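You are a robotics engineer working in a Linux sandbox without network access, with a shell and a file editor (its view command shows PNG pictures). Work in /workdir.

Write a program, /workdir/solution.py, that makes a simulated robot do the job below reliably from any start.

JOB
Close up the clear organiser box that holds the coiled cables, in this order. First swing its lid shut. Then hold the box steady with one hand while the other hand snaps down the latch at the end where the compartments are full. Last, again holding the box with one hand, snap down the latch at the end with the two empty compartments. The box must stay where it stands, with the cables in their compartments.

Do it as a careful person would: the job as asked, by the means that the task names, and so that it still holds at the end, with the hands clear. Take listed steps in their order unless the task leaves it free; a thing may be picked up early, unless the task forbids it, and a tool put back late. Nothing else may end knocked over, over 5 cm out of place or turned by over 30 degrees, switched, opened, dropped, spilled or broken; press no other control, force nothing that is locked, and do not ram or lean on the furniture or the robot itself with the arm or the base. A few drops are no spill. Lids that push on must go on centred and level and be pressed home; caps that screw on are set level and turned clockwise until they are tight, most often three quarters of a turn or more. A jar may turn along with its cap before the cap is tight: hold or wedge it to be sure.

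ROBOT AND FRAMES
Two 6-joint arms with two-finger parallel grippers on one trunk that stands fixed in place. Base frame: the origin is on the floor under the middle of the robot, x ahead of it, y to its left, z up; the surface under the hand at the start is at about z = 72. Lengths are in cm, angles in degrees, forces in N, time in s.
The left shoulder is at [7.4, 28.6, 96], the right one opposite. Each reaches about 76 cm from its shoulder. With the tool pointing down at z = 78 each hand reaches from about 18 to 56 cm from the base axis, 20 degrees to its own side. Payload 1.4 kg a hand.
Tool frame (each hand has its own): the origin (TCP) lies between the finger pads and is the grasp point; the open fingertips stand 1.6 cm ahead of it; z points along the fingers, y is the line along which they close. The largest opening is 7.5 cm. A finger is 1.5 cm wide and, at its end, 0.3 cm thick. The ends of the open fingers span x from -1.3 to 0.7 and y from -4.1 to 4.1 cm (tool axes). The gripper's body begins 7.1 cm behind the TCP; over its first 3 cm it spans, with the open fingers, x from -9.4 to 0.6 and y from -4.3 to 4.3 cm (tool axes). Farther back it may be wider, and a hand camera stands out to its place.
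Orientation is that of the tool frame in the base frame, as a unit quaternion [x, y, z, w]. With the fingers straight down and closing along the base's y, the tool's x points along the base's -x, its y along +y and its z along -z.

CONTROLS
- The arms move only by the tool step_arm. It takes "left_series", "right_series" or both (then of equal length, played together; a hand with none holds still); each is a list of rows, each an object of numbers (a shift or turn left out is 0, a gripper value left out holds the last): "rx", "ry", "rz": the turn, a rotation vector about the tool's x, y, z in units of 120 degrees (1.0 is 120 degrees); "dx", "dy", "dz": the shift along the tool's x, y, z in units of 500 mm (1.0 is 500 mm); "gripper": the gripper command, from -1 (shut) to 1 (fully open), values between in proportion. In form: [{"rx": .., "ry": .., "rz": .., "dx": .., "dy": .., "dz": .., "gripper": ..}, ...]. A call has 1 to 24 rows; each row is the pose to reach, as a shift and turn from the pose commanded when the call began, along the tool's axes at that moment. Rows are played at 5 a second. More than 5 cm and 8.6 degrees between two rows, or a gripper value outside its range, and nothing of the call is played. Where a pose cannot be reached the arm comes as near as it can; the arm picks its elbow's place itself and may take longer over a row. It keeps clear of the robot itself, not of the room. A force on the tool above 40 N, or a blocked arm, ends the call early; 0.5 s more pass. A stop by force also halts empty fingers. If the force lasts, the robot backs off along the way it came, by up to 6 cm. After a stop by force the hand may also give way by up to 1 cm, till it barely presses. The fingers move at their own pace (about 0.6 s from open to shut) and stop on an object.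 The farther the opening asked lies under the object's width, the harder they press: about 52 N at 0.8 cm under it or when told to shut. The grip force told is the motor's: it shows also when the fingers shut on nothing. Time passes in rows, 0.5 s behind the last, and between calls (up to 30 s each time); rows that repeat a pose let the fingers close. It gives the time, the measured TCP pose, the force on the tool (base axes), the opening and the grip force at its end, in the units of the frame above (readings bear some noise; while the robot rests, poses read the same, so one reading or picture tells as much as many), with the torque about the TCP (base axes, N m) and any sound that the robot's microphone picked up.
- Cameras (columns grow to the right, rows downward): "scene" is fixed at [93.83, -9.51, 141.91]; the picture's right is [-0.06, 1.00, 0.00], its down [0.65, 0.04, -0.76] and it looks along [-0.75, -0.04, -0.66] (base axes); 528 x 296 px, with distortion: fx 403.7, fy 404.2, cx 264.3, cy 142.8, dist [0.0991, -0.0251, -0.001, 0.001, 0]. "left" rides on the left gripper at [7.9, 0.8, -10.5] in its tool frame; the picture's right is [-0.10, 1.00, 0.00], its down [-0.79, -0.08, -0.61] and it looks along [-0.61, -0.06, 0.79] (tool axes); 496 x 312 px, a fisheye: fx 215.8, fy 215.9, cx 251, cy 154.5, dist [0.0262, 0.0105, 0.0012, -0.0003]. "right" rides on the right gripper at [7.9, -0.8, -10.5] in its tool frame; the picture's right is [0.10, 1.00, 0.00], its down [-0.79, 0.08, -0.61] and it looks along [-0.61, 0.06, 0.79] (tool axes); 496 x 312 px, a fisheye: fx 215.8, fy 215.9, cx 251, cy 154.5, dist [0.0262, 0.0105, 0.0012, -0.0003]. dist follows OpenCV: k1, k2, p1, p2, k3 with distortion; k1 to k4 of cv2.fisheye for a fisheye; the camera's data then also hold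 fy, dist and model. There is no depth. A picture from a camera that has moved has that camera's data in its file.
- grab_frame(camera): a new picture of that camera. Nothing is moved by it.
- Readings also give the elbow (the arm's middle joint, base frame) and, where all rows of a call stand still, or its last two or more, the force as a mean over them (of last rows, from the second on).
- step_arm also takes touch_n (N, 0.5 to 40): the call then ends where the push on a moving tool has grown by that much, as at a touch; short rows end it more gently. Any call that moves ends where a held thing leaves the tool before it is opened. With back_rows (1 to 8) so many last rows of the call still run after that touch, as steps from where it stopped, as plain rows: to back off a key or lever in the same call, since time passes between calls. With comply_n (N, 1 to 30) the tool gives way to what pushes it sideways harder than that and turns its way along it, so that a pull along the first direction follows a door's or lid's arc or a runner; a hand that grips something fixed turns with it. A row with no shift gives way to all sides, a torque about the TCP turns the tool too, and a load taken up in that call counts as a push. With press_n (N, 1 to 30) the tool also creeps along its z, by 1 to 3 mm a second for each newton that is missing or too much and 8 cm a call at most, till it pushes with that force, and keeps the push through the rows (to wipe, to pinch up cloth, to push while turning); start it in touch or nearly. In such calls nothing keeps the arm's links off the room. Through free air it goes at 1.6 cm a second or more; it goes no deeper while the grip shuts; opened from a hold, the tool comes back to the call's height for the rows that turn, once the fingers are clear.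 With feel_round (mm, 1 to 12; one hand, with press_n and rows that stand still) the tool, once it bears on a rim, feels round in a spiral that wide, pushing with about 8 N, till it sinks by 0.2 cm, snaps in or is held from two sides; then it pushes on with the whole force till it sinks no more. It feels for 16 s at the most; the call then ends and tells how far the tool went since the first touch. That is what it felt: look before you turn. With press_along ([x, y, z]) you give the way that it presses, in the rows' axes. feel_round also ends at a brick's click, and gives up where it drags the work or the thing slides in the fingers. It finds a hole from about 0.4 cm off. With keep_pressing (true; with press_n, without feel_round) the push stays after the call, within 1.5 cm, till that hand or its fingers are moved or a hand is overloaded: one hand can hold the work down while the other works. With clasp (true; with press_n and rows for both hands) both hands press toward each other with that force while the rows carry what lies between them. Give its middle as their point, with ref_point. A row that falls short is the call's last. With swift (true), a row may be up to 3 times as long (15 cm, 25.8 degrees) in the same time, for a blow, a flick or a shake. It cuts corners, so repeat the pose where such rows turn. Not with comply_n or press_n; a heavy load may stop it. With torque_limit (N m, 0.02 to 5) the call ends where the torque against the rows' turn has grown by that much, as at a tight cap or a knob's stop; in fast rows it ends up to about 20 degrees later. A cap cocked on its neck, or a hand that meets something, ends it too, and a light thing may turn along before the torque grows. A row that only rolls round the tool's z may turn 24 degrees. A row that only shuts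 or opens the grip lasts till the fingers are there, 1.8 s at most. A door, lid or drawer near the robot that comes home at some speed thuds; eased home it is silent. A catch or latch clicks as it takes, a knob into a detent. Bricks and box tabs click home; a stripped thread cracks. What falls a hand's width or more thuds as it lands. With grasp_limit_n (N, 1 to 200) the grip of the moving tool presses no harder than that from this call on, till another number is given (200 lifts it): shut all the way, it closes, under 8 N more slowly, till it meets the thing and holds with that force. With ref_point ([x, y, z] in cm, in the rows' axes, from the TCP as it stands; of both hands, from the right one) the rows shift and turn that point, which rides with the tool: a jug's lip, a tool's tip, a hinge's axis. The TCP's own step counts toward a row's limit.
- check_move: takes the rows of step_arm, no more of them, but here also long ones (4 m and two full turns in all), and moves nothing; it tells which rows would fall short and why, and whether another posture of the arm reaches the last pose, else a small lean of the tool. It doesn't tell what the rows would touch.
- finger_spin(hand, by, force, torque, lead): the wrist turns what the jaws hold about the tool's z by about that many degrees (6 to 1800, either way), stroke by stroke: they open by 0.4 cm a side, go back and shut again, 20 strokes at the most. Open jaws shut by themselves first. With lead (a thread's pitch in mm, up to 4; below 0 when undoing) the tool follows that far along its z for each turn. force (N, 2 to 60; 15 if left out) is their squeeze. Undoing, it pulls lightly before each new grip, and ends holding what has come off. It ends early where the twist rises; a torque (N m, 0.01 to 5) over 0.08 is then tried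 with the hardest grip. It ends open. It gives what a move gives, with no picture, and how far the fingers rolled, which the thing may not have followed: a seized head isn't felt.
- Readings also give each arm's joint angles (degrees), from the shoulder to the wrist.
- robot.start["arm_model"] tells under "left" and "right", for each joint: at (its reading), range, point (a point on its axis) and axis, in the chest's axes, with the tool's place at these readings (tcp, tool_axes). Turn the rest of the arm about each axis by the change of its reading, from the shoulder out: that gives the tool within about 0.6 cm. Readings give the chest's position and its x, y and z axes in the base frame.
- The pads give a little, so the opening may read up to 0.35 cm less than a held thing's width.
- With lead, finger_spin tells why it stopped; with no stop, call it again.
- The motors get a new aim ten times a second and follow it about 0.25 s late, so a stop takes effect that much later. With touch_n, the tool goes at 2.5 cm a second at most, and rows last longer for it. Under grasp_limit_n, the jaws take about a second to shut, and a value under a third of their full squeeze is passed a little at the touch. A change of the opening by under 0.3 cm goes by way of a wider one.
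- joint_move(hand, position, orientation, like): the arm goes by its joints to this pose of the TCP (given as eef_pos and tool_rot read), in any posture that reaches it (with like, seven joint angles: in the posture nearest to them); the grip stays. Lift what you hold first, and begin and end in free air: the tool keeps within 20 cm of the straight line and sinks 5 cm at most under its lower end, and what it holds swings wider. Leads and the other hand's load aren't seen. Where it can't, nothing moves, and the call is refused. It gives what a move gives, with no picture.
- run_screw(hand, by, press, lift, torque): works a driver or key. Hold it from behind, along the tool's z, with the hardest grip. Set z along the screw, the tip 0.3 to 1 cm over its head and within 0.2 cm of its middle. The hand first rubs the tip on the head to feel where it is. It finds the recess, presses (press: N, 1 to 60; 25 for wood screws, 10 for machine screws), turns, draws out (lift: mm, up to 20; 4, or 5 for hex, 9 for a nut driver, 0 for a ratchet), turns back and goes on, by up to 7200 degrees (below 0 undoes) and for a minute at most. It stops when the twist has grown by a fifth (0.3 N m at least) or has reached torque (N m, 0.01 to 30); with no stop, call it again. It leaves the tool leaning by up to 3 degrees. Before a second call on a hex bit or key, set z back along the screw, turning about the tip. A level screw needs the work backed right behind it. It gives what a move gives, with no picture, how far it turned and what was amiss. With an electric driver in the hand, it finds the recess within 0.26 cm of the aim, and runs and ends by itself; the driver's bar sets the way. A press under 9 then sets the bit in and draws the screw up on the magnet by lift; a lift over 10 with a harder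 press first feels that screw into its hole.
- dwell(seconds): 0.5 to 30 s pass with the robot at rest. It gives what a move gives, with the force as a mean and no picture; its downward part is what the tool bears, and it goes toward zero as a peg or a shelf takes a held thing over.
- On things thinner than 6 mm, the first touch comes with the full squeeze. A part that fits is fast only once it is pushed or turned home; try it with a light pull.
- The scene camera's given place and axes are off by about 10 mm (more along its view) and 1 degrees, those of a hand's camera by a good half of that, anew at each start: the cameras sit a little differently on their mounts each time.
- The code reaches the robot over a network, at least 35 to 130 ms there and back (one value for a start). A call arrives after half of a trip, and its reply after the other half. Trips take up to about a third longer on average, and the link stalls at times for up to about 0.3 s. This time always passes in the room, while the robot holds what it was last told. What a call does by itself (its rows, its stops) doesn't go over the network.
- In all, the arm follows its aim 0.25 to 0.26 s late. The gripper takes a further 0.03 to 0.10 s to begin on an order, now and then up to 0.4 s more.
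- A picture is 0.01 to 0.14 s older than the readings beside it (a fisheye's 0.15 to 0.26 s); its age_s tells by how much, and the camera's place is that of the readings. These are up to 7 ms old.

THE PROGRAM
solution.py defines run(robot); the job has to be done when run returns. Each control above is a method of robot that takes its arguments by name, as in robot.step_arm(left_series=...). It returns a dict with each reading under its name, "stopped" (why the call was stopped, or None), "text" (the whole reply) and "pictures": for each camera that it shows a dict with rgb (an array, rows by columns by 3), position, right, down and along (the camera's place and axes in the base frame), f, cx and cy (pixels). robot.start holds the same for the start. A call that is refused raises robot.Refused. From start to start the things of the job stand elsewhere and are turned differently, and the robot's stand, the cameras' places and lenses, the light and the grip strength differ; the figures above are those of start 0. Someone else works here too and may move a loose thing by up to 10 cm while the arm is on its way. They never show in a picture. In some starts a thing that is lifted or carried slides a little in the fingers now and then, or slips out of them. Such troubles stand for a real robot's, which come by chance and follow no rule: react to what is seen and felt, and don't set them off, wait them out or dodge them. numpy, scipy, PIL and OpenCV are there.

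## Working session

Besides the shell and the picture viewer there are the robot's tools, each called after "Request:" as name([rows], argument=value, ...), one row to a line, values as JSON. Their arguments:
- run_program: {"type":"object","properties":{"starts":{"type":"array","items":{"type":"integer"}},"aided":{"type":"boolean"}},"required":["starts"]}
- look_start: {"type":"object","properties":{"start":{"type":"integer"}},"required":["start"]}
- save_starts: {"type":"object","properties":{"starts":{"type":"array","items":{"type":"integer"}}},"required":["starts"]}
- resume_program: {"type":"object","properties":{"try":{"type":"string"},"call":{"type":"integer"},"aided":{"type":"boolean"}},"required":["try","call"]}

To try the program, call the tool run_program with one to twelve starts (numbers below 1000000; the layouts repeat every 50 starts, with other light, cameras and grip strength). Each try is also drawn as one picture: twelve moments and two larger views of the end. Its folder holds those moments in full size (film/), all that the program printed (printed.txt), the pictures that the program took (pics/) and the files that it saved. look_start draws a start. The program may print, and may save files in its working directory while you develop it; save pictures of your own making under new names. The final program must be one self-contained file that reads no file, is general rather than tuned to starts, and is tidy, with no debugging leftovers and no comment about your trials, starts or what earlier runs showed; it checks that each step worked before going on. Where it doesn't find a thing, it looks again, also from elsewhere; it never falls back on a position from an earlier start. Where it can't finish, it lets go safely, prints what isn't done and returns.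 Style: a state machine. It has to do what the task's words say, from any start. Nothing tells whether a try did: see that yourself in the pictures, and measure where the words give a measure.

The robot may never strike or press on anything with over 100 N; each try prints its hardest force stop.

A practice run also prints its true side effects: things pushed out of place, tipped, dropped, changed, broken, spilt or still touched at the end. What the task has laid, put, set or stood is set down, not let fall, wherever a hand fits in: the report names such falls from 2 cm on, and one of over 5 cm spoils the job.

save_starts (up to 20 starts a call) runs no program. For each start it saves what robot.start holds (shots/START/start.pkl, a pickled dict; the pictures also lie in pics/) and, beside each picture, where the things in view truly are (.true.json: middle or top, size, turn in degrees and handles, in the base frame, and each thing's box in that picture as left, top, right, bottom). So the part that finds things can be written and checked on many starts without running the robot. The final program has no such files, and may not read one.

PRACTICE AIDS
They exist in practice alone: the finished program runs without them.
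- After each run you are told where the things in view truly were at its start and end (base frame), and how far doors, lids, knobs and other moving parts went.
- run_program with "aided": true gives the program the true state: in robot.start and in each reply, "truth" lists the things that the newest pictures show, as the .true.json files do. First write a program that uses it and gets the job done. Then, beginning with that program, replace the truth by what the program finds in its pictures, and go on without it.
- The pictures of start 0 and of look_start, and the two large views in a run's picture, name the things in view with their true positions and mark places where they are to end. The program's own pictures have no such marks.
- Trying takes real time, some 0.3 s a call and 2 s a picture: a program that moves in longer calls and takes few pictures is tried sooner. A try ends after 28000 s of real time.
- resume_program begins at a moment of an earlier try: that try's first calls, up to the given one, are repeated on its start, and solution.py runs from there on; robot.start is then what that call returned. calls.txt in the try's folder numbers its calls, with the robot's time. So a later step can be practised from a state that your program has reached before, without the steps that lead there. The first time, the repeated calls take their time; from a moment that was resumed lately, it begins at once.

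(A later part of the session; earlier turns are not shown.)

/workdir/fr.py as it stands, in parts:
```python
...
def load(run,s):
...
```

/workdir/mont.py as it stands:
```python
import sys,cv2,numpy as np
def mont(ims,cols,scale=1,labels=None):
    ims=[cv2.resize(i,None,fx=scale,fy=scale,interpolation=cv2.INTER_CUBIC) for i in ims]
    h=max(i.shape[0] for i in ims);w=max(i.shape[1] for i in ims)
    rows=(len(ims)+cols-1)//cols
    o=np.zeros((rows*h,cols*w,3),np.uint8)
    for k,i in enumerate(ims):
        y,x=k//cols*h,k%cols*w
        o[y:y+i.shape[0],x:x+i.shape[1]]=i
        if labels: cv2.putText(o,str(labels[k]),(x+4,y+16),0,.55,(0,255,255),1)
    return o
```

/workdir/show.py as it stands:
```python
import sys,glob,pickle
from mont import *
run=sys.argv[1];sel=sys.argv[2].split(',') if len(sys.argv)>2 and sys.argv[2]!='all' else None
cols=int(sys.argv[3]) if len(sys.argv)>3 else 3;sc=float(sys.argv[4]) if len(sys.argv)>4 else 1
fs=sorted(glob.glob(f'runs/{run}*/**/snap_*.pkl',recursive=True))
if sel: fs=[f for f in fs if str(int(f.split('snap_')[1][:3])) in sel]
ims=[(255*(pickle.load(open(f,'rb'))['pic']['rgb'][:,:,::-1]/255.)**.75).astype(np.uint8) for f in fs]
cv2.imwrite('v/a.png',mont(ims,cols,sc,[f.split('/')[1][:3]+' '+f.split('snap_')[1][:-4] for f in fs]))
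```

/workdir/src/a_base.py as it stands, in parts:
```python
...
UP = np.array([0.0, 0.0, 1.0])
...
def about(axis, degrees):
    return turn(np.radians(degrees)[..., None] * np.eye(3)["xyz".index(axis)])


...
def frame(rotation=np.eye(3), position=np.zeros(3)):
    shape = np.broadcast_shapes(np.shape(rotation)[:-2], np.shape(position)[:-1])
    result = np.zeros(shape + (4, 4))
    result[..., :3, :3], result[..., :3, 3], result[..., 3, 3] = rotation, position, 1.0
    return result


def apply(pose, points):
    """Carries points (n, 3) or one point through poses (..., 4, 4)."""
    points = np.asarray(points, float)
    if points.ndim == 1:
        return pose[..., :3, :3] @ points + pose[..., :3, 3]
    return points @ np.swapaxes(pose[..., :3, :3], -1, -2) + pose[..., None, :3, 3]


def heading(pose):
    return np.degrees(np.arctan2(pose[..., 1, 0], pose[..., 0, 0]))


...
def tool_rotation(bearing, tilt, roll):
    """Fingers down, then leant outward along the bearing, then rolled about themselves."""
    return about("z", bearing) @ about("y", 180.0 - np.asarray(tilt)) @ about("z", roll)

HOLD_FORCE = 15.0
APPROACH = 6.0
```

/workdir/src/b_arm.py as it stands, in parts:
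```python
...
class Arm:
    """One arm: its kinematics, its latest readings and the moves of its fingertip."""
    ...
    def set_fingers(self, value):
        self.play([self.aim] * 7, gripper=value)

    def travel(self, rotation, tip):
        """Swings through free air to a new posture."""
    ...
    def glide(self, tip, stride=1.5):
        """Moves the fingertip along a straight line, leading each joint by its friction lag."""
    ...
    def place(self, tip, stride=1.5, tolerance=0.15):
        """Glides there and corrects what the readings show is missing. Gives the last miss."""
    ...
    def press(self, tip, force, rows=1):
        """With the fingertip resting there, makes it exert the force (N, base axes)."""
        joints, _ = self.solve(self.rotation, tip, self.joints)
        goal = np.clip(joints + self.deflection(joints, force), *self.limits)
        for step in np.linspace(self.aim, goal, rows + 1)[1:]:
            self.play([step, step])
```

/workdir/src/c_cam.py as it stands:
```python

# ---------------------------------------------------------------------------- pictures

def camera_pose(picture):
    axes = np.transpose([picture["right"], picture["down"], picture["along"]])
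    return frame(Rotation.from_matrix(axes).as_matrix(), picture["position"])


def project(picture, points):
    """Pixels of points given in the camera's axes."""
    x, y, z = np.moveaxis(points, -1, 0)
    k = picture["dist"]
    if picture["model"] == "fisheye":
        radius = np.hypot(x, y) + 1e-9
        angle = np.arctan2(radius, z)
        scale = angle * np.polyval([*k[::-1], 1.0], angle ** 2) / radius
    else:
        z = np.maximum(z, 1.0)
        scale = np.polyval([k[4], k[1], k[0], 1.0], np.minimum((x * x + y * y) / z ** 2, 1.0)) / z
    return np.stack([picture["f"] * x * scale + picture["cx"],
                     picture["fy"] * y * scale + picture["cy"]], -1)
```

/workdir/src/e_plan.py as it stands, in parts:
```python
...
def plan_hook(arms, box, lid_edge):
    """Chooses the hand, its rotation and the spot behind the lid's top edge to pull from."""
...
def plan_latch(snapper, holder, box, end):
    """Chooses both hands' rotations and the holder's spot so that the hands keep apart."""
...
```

```bash
cd /workdir/src; df -h . | tail -1; cat > x_collect.py <<'E'

import pickle
def sees(self,P):
    p=project(self.robot.start['pictures'][self.side],P);x,y=p[...,0],p[...,1]
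    return (y>4)&(y<250)&(np.hypot(x-251,y-154)<235)&(y-122<np.abs(x-248)*1.5)
Arm.sees=sees
np.set_printoptions(precision=2,suppress=True,linewidth=200)
def run(robot):
    L,R=Arm(robot,'left'),Arm(robot,'right');L.partner,R.partner=R,L
    truth={};n=[0]
    def upd(rep):
        for t in rep.get('truth') or []: truth[t['name']]=t
    upd(robot.start)
    oc=Arm.command
    def command(self,control,**kw):
        real=getattr(robot,control)
        class P:
            start=robot.start
        def f(**k):
            rep=real(**k);upd(rep)
            ex=[l for l in rep['text'].split('\n') if not l.startswith(('left_','right_','chest','t:','right joints','left joints'))]
            if ex or rep['stopped']: print('   ',control,self.side,rep['t'],rep['stopped'],ex)
            return rep
        setattr(P,control,staticmethod(f));self.robot=P
        return oc(self,control,**kw)
    Arm.command=command
    def tb():
        b=truth['clear organiser box'];return frame(about('z',b['yaw']+90.),[*b['centre'][:2],72])
    def st(tag,a=None):
        b=tb();print(tag,[truth.get(k,{}).get('now') for k in('organiser box lid','left organiser box latch','right organiser box latch')],b[:2,3],heading(b).round(),*([apply(np.linalg.inv(b),a.tip),'F',a.force@b[:3,:3]] if a else []))
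    def snap(cam,tag):
        rep=robot.grab_frame(camera=cam);upd(rep)
        pickle.dump(dict(pic=rep['pictures'][cam],truth=dict(truth),cam=cam,tag=tag,pose={a.side:a.pose for a in(L,R)},joints={a.side:a.joints for a in(L,R)},opening={a.side:a.opening for a in(L,R)}),open(f'snap_{n[0]:03d}_{cam}_{tag}.pkl','wb'));n[0]+=1
    def park(a):
        tip=np.array([33,24*a.sign,100.])
        a.travel(tool_rotation(-35.*a.sign,20.,0.),tip)
    for a in(L,R):
        if a.tip[2]<97: a.glide(np.r_[a.tip[:2],99],3)
        park(a);print('park',a.tip,np.degrees(a.joints-a.aim))
    for a in(L,R):
        a.set_fingers(1);snap(a.side,'open');a.set_fingers(-1);snap(a.side,'survey')
    snap('scene','survey');st('survey')
    box=tb()
    if truth['organiser box lid']['now']>40:
        a,rot,spot=plan_hook([L,R],box,np.array([6.5,0,15.9]))
        a.travel(rot,apply(box,spot+APPROACH*UP+[0,0,1]));a.place(apply(box,spot+APPROACH*UP));snap(a.side,'hook');st('hook',a)
        box=tb()
        print(a.place(apply(box,spot)));st('down',a)
        a.glide(apply(box,[4,*spot[1:]]),.6);st('pulled',a)
        a.glide(a.tip+5*UP,3);snap(a.side,'pulled');park(a)
    snap('scene','shut');snap('left','shut');snap('right','shut')
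    for sn,ho,end in((L,R,1),(R,L,-1)):
        box=tb()
        c,r1,r2,hold,gap=plan_latch(sn,ho,box,end)
        P=lambda u,z:apply(box,[u,5.55*end,z])
        sn.travel(r1,P(-7.45,8));sn.place(P(-7.45,7.7));snap(sn.side,'approach');box=tb()
        ho.travel(r2,apply(box,hold+APPROACH*UP))
        print(ho.place(apply(box,hold+1.5*UP)));st('over',ho)
        ho.glide(apply(box,hold-.3*UP),.6);st('on',ho)
        ho.press(apply(box,hold),-6*UP);st('6',ho)
        rest=ho.tip
        ho.press(rest,-HOLD_FORCE*UP,2);st('held',ho)
        box=tb()
        print(sn.place(P(-7.45,4.8)));snap(sn.side,'hover');st('hover',sn)
        for u,z in((-7.45,3.4),(-7.45,2.5),(-7.3,1.8)):
            sn.glide(P(u,z),.6);st('stroke',sn)
        snap(sn.side,'down')
        for f in(1,3,5):
            sn.press(P(-7.0,1.8),box[:3,0]*f);st(f'push{f}',sn)
        snap(sn.side,'push')
        sn.glide(P(-8.8,2.0),3);sn.glide(P(-8.8,4.8));st('back',sn);snap(sn.side,'after')
        ho.press(rest,0*UP,2);ho.glide(ho.tip+APPROACH*UP);st('free',ho)
        sn.glide(P(-8.8,8));snap(sn.side,'clear')
        park(ho);park(sn)
    snap('scene','end')
E
cat a_base.py c_cam.py b_arm.py e_plan.py x_collect.py > ../solution.py
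```

```text
/dev/vda        252G  1.6G   80G   2% /
```

Request:
run_program(starts=[3,14], aided=true)

```text
start 3: the program crashed; ended at 57 s after 56 calls; force stops 0; side effects: cable box lid is still touched; picture: runs/011_start3/film.png
truly, at the start (base frame, cm): organiser box lid middle [60.8, 0.6, 81.3], turned to 86.3 degrees (shut 0.0, open 200.0); clear organiser box middle [54.1, 2.4, 73.3], turned -105.0 degrees; coiled ivory cable small plug middle [48.6, 2.9, 73.5], turned 161.0 degrees; front left coiled white cable wide plug middle [51.5, 10.1, 73.4], turned 16.0 degrees; coiled ivory cable middle [51.1, 3.3, 72.7]; front left coiled white cable middle [53.1, 9.4, 72.7]; coiled ivory cable wide plug middle [52.7, 2.4, 73.3], turned -167.0 degrees; front left coiled white cable small plug middle [54.8, 11.0, 73.4], turned 20.0 degrees; back middle coiled white cable wide plug middle [55.9, 1.4, 73.3], turned 28.0 degrees; back left coiled white cable small plug middle [58.1, 10.8, 73.3], turned 90.0 degrees; back left coiled white cable wide plug middle [58.6, 6.4, 73.9], turned 109.0 degrees; back middle coiled white cable middle [57.5, 1.2, 72.8]; back middle coiled white cable small plug middle [59.1, 3.0, 73.5], turned 21.0 degrees; back left coiled white cable middle [59.2, 8.1, 72.7]
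truly, at the end (base frame, cm): organiser box lid middle [54.9, 2.7, 75.3], turned to -0.0 degrees (shut 0.0, open 200.0); clear organiser box middle [54.8, 2.7, 73.3], turned -105.0 degrees; left organiser box latch middle [49.8, 9.8, 74.4], turned to 16.0 degrees (shut 0.0, open 110.0); right organiser box latch middle [46.4, -0.8, 75.0], turned to 87.2 degrees (shut 0.0, open 110.0); back middle coiled white cable wide plug middle [56.6, 1.7, 73.4], turned 29.0 degrees; back middle coiled white cable small plug middle [60.0, 3.3, 73.3], turned 16.0 degrees; back middle coiled white cable middle [58.1, 1.6, 72.7]; back left coiled white cable wide plug middle [59.2, 6.8, 73.6], turned 110.0 degrees; coiled ivory cable wide plug middle [53.3, 2.8, 73.3], turned -166.0 degrees; front left coiled white cable wide plug middle [52.2, 10.4, 73.3], turned 19.0 degrees; coiled ivory cable middle [51.8, 3.6, 72.7]; back left coiled white cable middle [59.8, 8.4, 72.7]; front left coiled white cable middle [53.7, 9.7, 72.7]; coiled ivory cable small plug middle [49.3, 3.3, 73.5], turned 160.0 degrees; back left coiled white cable small plug middle [58.8, 11.2, 73.3], turned 87.0 degrees; front left coiled white cable small plug middle [55.6, 11.3, 73.4], turned 16.0 degrees
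truly, parts that move: organiser box lid turns from 0 (shut) to 200 (open) degrees: 86.3 at the start, -0 to 86.3 on the way, -0 at the end; right bench drawer slides from 0 (shut) to 360 (open) mm: 0 at the start, 0 to 0 on the way, 0 at the end; left bench drawer slides from 0 (shut) to 360 (open) mm: 0 at the start, 0 to 0 on the way, 0 at the end; right organiser box latch turns from 0 (shut) to 110 (open) degrees: 88 at the start, 87.2 to 88 on the way, 87.2 at the end; left organiser box latch turns from 0 (shut) to 110 (open) degrees: 88 at the start, 15.5 to 88 on the way, 16 at the end
 -15.0 [11.01 -8.21 19.33] F [-8.47 -8.58 -2.6 ]
[-0.02 -0.01  0.05]
down [81.5, None, 87.5] [54.1  2.4] -15.0 [11.02 -8.19 13.35] F [-5.89 -4.68  0.2 ]
    step_arm right 24.6 None ['heard: thud']
pulled [-0.0, None, 87.3] [54.1  2.4] -15.0 [ 3.89 -8.34 13.03] F [4.67 3.84 0.1 ]
[-0.13 -0.13 -0.24]
over [-0.0, None, 87.3] [54.1  2.4] -15.0 [3.3  1.66 5.19] F [ 9.12  7.31 -2.  ]
on [-0.0, None, 87.3] [54.1  2.4] -15.0 [3.22 1.45 3.26] F [-0.92 -1.59  1.8 ]
6 [-0.0, None, 87.3] [54.1  2.4] -15.0 [3.19 1.37 3.13] F [0.67 0.59 7.1 ]
held [-0.0, None, 87.3] [54.6  2.7] -15.0 [3.28 1.09 2.87] F [ 0.68 -0.23 16.2 ]
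[-0.15  0.08 -0.13]
hover [-0.0, 88.0, 87.3] [54.6  2.7] -15.0 [-7.28  5.51  4.93] F [-3.32  0.04  1.2 ]
stroke [-0.0, 68.9, 87.3] [54.7  2.7] -15.0 [-7.66  5.64  3.34] F [-0.21 -0.37  0.9 ]
stroke [-0.0, 34.9, 87.3] [54.7  2.7] -15.0 [-7.64  5.66  2.47] F [-2.34 -0.52  1.5 ]
    step_arm left 51.5 None ['heard: click']
stroke [-0.0, 16.0, 87.3] [54.7  2.7] -15.0 [-7.33  5.51  1.87] F [-3.39  1.06  2.1 ]
push1 [-0.0, 15.9, 87.3] [54.7  2.7] -15.0 [-7.25  5.64  1.94] F [-1.89 -0.3   0.6 ]
push3 [-0.0, 15.8, 87.3] [54.7  2.7] -15.0 [-7.19  5.74  2.03] F [-4.04 -0.36  0.8 ]
push5 [-0.0, 15.5, 87.3] [54.7  2.7] -15.0 [-6.79  6.13  2.27] F [-2.66  1.05  1.5 ]
back [-0.0, 16.0, 87.3] [54.8  2.7] -15.0 [-8.94  5.7   4.89] F [ 0.86 -0.91 -3.3 ]
Traceback (most recent call last):
  File "solution.py", line 415, in run
    ho.press(rest,0*UP,2);ho.glide(ho.tip+APPROACH*UP);st('free',ho)
    ~~~~~~~~^^^^^^^^^^^^^
  File "solution.py", line 259, in press
    self.play([step, step])
    ~~~~~~~~~^^^^^^^^^^^^^^
  File "solution.py", line 218, in play
    self.command("step_arm", **{f"{self.side}_series": rows})
    ~~~~~~~~~~~~^^^^^^^^^^^^^^^^^^^^^^^^^^^^^^^^^^^^^^^^^^^^^
  File "solution.py", line 368, in command
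    return oc(self,control,**kw)
  File "solution.py", line 198, in command
    reply = getattr(self.robot, control)(**arguments)
  File "solution.py", line 363, in f
    rep=real(**k);upd(rep)
Refused: row 1 steps farther than a row can; nothing moved

start 14: the program crashed; ended at 86 s after 84 calls; force stops 0; side effects: cable box lid is still touched; picture: runs/011_start14/film.png
truly, at the start (base frame, cm): organiser box lid middle [59.9, -0.2, 81.3], turned to 86.2 degrees (shut 0.0, open 200.0); clear organiser box middle [53.9, -3.7, 73.3], turned -60.0 degrees; front left coiled white cable wide plug middle [46.5, 0.0, 73.4], turned 61.0 degrees; front left coiled white cable small plug middle [48.4, 3.0, 73.3], turned 61.0 degrees; coiled ivory cable small plug middle [49.6, -7.1, 73.5], turned -154.0 degrees; front left coiled white cable middle [48.2, 0.5, 72.7]; back left coiled white cable small plug middle [51.1, 4.3, 73.4], turned 157.0 degrees; coiled ivory cable middle [51.1, -5.1, 72.7]; coiled ivory cable wide plug middle [53.0, -4.7, 73.5], turned -125.0 degrees; back left coiled white cable middle [53.4, 4.1, 72.7]; back left coiled white cable wide plug middle [54.3, 2.5, 73.4], turned 159.0 degrees; back middle coiled white cable wide plug middle [55.8, -3.1, 73.4], turned 71.0 degrees; back middle coiled white cable small plug middle [56.6, 0.2, 73.5], turned 74.0 degrees; back middle coiled white cable middle [57.0, -2.1, 72.7]
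truly, at the end (base frame, cm): organiser box lid middle [55.1, -3.6, 75.3], turned to -0.0 degrees (shut 0.0, open 200.0); clear organiser box middle [54.9, -3.7, 73.3], turned -62.0 degrees; left organiser box latch middle [46.7, -1.7, 74.4], turned to 0.0 degrees (shut 0.0, open 110.0); right organiser box latch middle [51.7, -11.7, 74.4], turned to 16.0 degrees (shut 0.0, open 110.0); back middle coiled white cable wide plug middle [57.0, -3.1, 73.4], turned 72.0 degrees; back middle coiled white cable middle [58.0, -2.1, 72.7]; back middle coiled white cable small plug middle [58.3, 0.2, 73.4], turned 58.0 degrees; coiled ivory cable wide plug middle [53.8, -4.6, 73.3], turned -124.0 degrees; back left coiled white cable wide plug middle [55.6, 2.6, 73.4], turned 160.0 degrees; coiled ivory cable middle [52.0, -4.9, 72.7]; coiled ivory cable small plug middle [50.6, -7.0, 73.5], turned -156.0 degrees; back left coiled white cable middle [54.7, 4.1, 72.7]; back left coiled white cable small plug middle [52.6, 4.4, 73.4], turned 154.0 degrees; front left coiled white cable middle [49.3, 0.9, 72.7]; front left coiled white cable small plug middle [50.4, 3.5, 73.4], turned 42.0 degrees; front left coiled white cable wide plug middle [48.0, 0.2, 73.4], turned 64.0 degrees
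truly, parts that move: organiser box lid turns from 0 (shut) to 200 (open) degrees: 86.2 at the start, -0 to 86.2 on the way, -0 at the end; left bench drawer slides from 0 (shut) to 360 (open) mm: 0 at the start, 0 to 0 on the way, 0 at the end; left organiser box latch turns from 0 (shut) to 110 (open) degrees: 88 at the start, 0 to 88.2 on the way, 0 at the end; right bench drawer slides from 0 (shut) to 360 (open) mm: 0 at the start, 0 to 0 on the way, 0 at the end; right organiser box latch turns from 0 (shut) to 110 (open) degrees: 87.9 at the start, 15.4 to 87.9 on the way, 16 at the end
.0 [-6.8   6.1   2.04] F [-2.71  1.1   1.4 ]
push5 [-0.0, 0.0, None] [54.5 -3.4] 28.0 [-6.75  6.18  2.26] F [-3.52  5.72  1.5 ]
back [-0.0, 0.0, None] [54.5 -3.4] 28.0 [-9.56  5.38  4.74] F [ 0.42  0.79 -2.1 ]
free [-0.0, 0.0, None] [54.5 -3.4] 28.0 [ 0.73 -2.99  9.93] F [-1.08 -0.11 -1.4 ]
[-0.03 -0.03 -0.  ]
over [-0.0, 0.0, 87.9] [54.5 -3.4] 28.0 [ 3.24 -1.49  4.95] F [ 1.32 -2.63  1.4 ]
on [-0.0, 0.0, 87.9] [54.7 -3.6] 28.0 [ 3.25 -1.38  4.17] F [-3.58  5.19  5.1 ]
6 [-0.0, 0.0, 87.9] [54.7 -3.6] 28.0 [ 3.22 -1.39  4.02] F [-3.26  3.88  8.5 ]
held [-0.0, 0.0, 87.9] [54.8 -3.6] 28.0 [ 3.09 -1.28  3.73] F [-4.21  6.99 16.7 ]
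[-0.02 -0.01  0.03]
hover [-0.0, 0.0, 87.9] [54.8 -3.6] 28.0 [-7.43 -5.55  4.77] F [-0.35  0.19 -0.7 ]
stroke [-0.0, 0.0, 63.4] [54.8 -3.6] 28.0 [-7.5  -5.45  3.4 ] F [-1.34  0.26  2.5 ]
stroke [-0.0, 0.0, 31.5] [54.8 -3.7] 28.0 [-7.39 -5.39  2.52] F [-2.   0.5  2.7]
    step_arm right 79.9 None ['heard: click']
stroke [-0.0, 0.0, 16.0] [54.8 -3.7] 28.0 [-7.19 -5.42  1.79] F [-0.86 -0.56  1.5 ]
push1 [-0.0, 0.0, 15.9] [54.8 -3.7] 28.0 [-6.97 -5.32  1.93] F [-1.79 -0.18  0.  ]
push3 [-0.0, 0.0, 15.6] [54.9 -3.7] 28.0 [-6.99 -5.29  1.96] F [-2.63  0.38 -0.9 ]
push5 [-0.0, 0.0, 15.4] [54.9 -3.7] 28.0 [-6.9  -5.28  1.99] F [-3.32 -0.27 -1.  ]
back [-0.0, 0.0, 16.0] [54.9 -3.7] 28.0 [-8.99 -5.3   4.64] F [ 1.65 -0.31 -3.2 ]
Traceback (most recent call last):
  File "solution.py", line 415, in run
    ho.press(rest,0*UP,2);ho.glide(ho.tip+APPROACH*UP);st('free',ho)
    ~~~~~~~~^^^^^^^^^^^^^
  File "solution.py", line 259, in press
    self.play([step, step])
    ~~~~~~~~~^^^^^^^^^^^^^^
  File "solution.py", line 218, in play
    self.command("step_arm", **{f"{self.side}_series": rows})
    ~~~~~~~~~~~~^^^^^^^^^^^^^^^^^^^^^^^^^^^^^^^^^^^^^^^^^^^^^
  File "solution.py", line 368, in command
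    return oc(self,control,**kw)
  File "solution.py", line 198, in command
    reply = getattr(self.robot, control)(**arguments)
  File "solution.py", line 363, in f
    rep=real(**k);upd(rep)
Refused: row 1 steps farther than a row can; nothing moved
```

```bash
cd /workdir; cat runs/011_start14/printed.txt | head -40; cat runs/011_start14/calls.txt | sed -n 35,62p; python3 show.py 011_start14 all 4 0.95
```

```text
park [33.12 24.02 99.97] [ 0.27  0.46 -0.38  0.14  0.57  0.06]
park [ 33.06 -24.03 100.02] [ 0.17  0.26 -0.3   0.16  0.47  0.35]
survey [86.2, None, None] [53.9 -3.7] 30.0
hook [86.2, 88.0, None] [53.9 -3.7] 30.0 [10.99 -0.   19.28] F [-4.25  7.65 -1.5 ]
[ 0.02 -0.01  0.05]
down [86.2, 88.0, None] [53.9 -3.7] 30.0 [10.99  0.02 13.35] F [-1.78  3.11 -1.8 ]
    step_arm left 23.3 None ['heard: thud']
pulled [-0.0, 88.2, None] [53.9 -3.7] 30.0 [ 3.82  0.22 12.93] F [ 3.23 -6.6   0.  ]
[-0.01  0.1   0.09]
over [-0.0, 88.2, None] [53.9 -3.7] 30.0 [ 0.96 -3.1   4.86] F [-5.84  1.29  1.  ]
on [-0.0, 88.2, None] [53.9 -3.7] 30.0 [ 1.05 -2.95  4.05] F [ 1.17 -1.37  3.7 ]
6 [-0.0, 88.1, None] [53.9 -3.7] 30.0 [ 0.98 -2.98  3.9 ] F [-6.49  0.17  7.7 ]
held [-0.0, 88.1, None] [53.9 -3.7] 30.0 [ 0.91 -3.11  3.65] F [ 0.1  -0.63 16.5 ]
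[0.05 0.02 0.02]
hover [-0.0, 88.1, None] [53.9 -3.7] 30.0 [-7.51  5.56  4.78] F [-0.59  4.38  1.4 ]
stroke [-0.0, 70.0, None] [53.9 -3.7] 30.0 [-7.56  5.65  3.49] F [-0.86 -0.89  1.6 ]
    step_arm left 45.5 None ['heard: click']
stroke [-0.0, 16.0, None] [53.9 -3.7] 30.0 [-7.51  5.52  2.57] F [-1.55  2.51  2.4 ]
stroke [-0.0, 15.8, None] [54.  -3.7] 30.0 [-7.54  5.74  2.04] F [-1.82  1.05  3.7 ]
push1 [-0.0, 15.3, None] [54.  -3.7] 30.0 [-7.44  5.76  2.04] F [-1.4  -0.23  1.4 ]
    step_arm left 48.8 None ['heard: click']
push3 [-0.0, 0.0, None] [54.  -3.6] 30.0 [-6.8   6.1   2.04] F [-2.71  1.1   1.4 ]
push5 [-0.0, 0.0, None] [54.5 -3.4] 28.0 [-6.75  6.18  2.26] F [-3.52  5.72  1.5 ]
back [-0.0, 0.0, None] [54.5 -3.4] 28.0 [-9.56  5.38  4.74] F [ 0.42  0.79 -2.1 ]
free [-0.0, 0.0, None] [54.5 -3.4] 28.0 [ 0.73 -2.99  9.93] F [-1.08 -0.11 -1.4 ]
[-0.03 -0.03 -0.  ]
over [-0.0, 0.0, 87.9] [54.5 -3.4] 28.0 [ 3.24 -1.49  4.95] F [ 1.32 -2.63  1.4 ]
on [-0.0, 0.0, 87.9] [54.7 -3.6] 28.0 [ 3.25 -1.38  4.17] F [-3.58  5.19  5.1 ]
6 [-0.0, 0.0, 87.9] [54.7 -3.6] 28.0 [ 3.22 -1.39  4.02] F [-3.26  3.88  8.5 ]
held [-0.0, 0.0, 87.9] [54.8 -3.6] 28.0 [ 3.09 -1.28  3.73] F [-4.21  6.99 16.7 ]
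[-0.02 -0.01  0.03]
hover [-0.0, 0.0, 87.9] [54.8 -3.6] 28.0 [-7.43 -5.55  4.77] F [-0.35  0.19 -0.7 ]
stroke [-0.0, 0.0, 63.4] [54.8 -3.6] 28.0 [-7.5  -5.45  3.4 ] F [-1.34  0.26  2.5 ]
stroke [-0.0, 0.0, 31.5] [54.8 -3.7] 28.0 [-7.39 -5.39  2.52] F [-2.   0.5  2.7]
    step_arm right 79.9 None ['heard: click']
stroke [-0.0, 0.0, 16.0] [54.8 -3.7] 28.0 [-7.19 -5.42  1.79] F [-0.86 -0.56  1.5 ]
push1 [-0.0, 0.0, 15.9] [54.8 -3.7] 28.0 [-6.97 -5.32  1.93] F [-1.79 -0.18  0.  ]
push3 [-0.0, 0.0, 15.6] [54.9 -3.7] 28.0 [-6.99 -5.29  1.96] F [-2.63  0.38 -0.9 ]
push5 [-0.0, 0.0, 15.4] [54.9 -3.7] 28.0 [-6.9  -5.28  1.99] F [-3.32 -0.27 -1.  ]
back [-0.0, 0.0, 16.0] [54.9 -3.7] 28.0 [-8.99 -5.3   4.64] F [ 1.65 -0.31 -3.2 ]
35 38.5 s step_arm
36 39.5 s step_arm
37 40.5 s step_arm
38 41.7 s step_arm
39 42.7 s step_arm
40 42.8 s grab_frame
41 44.2 s step_arm
42 45.5 s step_arm
43 46.7 s step_arm
44 46.8 s grab_frame
45 47.8 s step_arm
46 48.8 s step_arm
47 49.8 s step_arm
48 49.9 s grab_frame
49 51.1 s step_arm
50 52.5 s step_arm
51 52.6 s grab_frame
52 53.6 s step_arm
53 54.7 s step_arm
54 56.5 s step_arm
55 57.9 s step_arm
56 58.0 s grab_frame
57 59.5 s joint_move
58 60.9 s joint_move
59 63.0 s joint_move
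60 64.0 s step_arm
61 65.0 s step_arm
62 66.0 s step_arm
```

View /workdir/v/a.png

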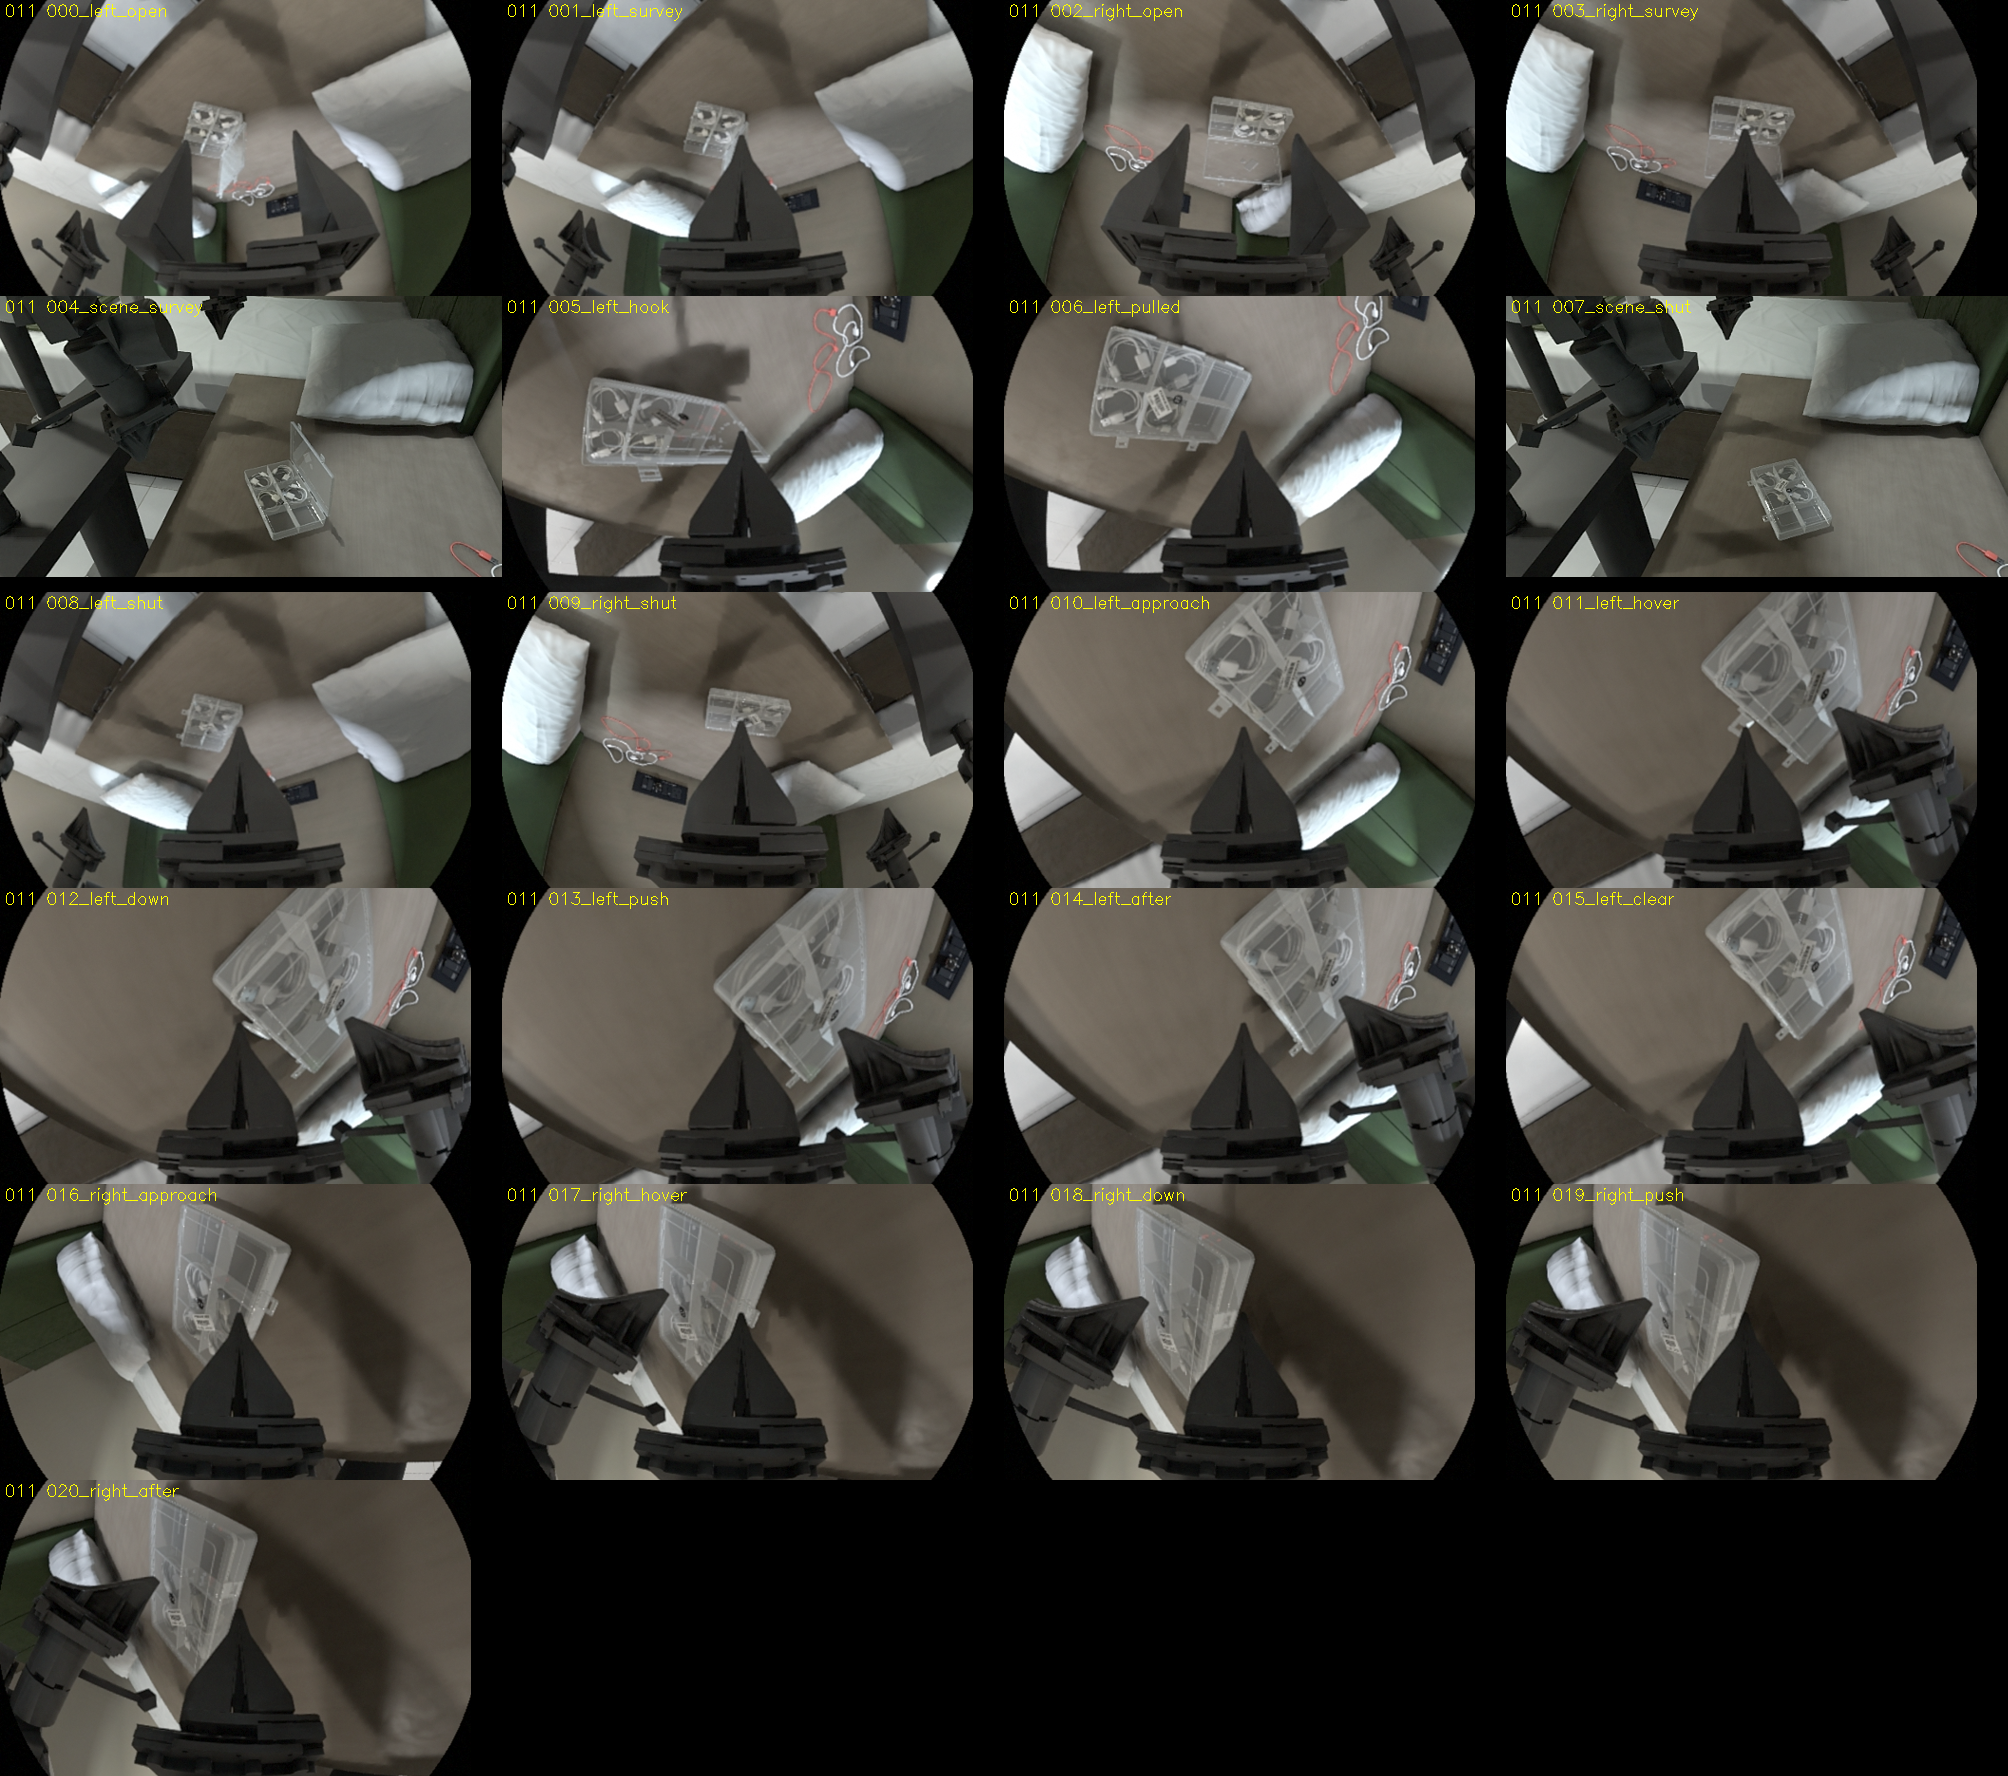

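```bash
cd /workdir; cat > zoom.py <<'E'
import sys,glob,pickle
from mont import *
# zoom.py run:idx:x:y ... (centre), half size, scale
ims=[];lab=[]
H=int(sys.argv[1]);sc=float(sys.argv[2]);cols=int(sys.argv[3])
for a in sys.argv[4:]:
    run,i,x,y=a.split(':');x=int(x);y=int(y)
    f=glob.glob(f'runs/{run}/snap_{int(i):03d}*.pkl')[0]
    im=pickle.load(open(f,'rb'))['pic']['rgb'][:,:,::-1]
    im=cv2.copyMakeBorder(im,H,H,H,H,0)[y:y+2*H,x:x+2*H].astype(float)
    im=(255*np.clip(im/np.percentile(im,99.5),0,1)**.9).astype(np.uint8)
    ims.append(im);lab.append(run[-7:]+f.split('snap')[1][:-4])
cv2.imwrite('v/a.png',mont(ims,cols,sc,lab))
E
python3 zoom.py 75 4 3 011_start14:10:270:95 011_start14:12:290:110 011_start14:13:290:110 011_start14:14:300:100 011_start14:15:280:85 011_start14:16:230:90 011_start14:18:210:100 011_start14:20:200:90 011_start3:14:290:90
```

```text
(no output)
```

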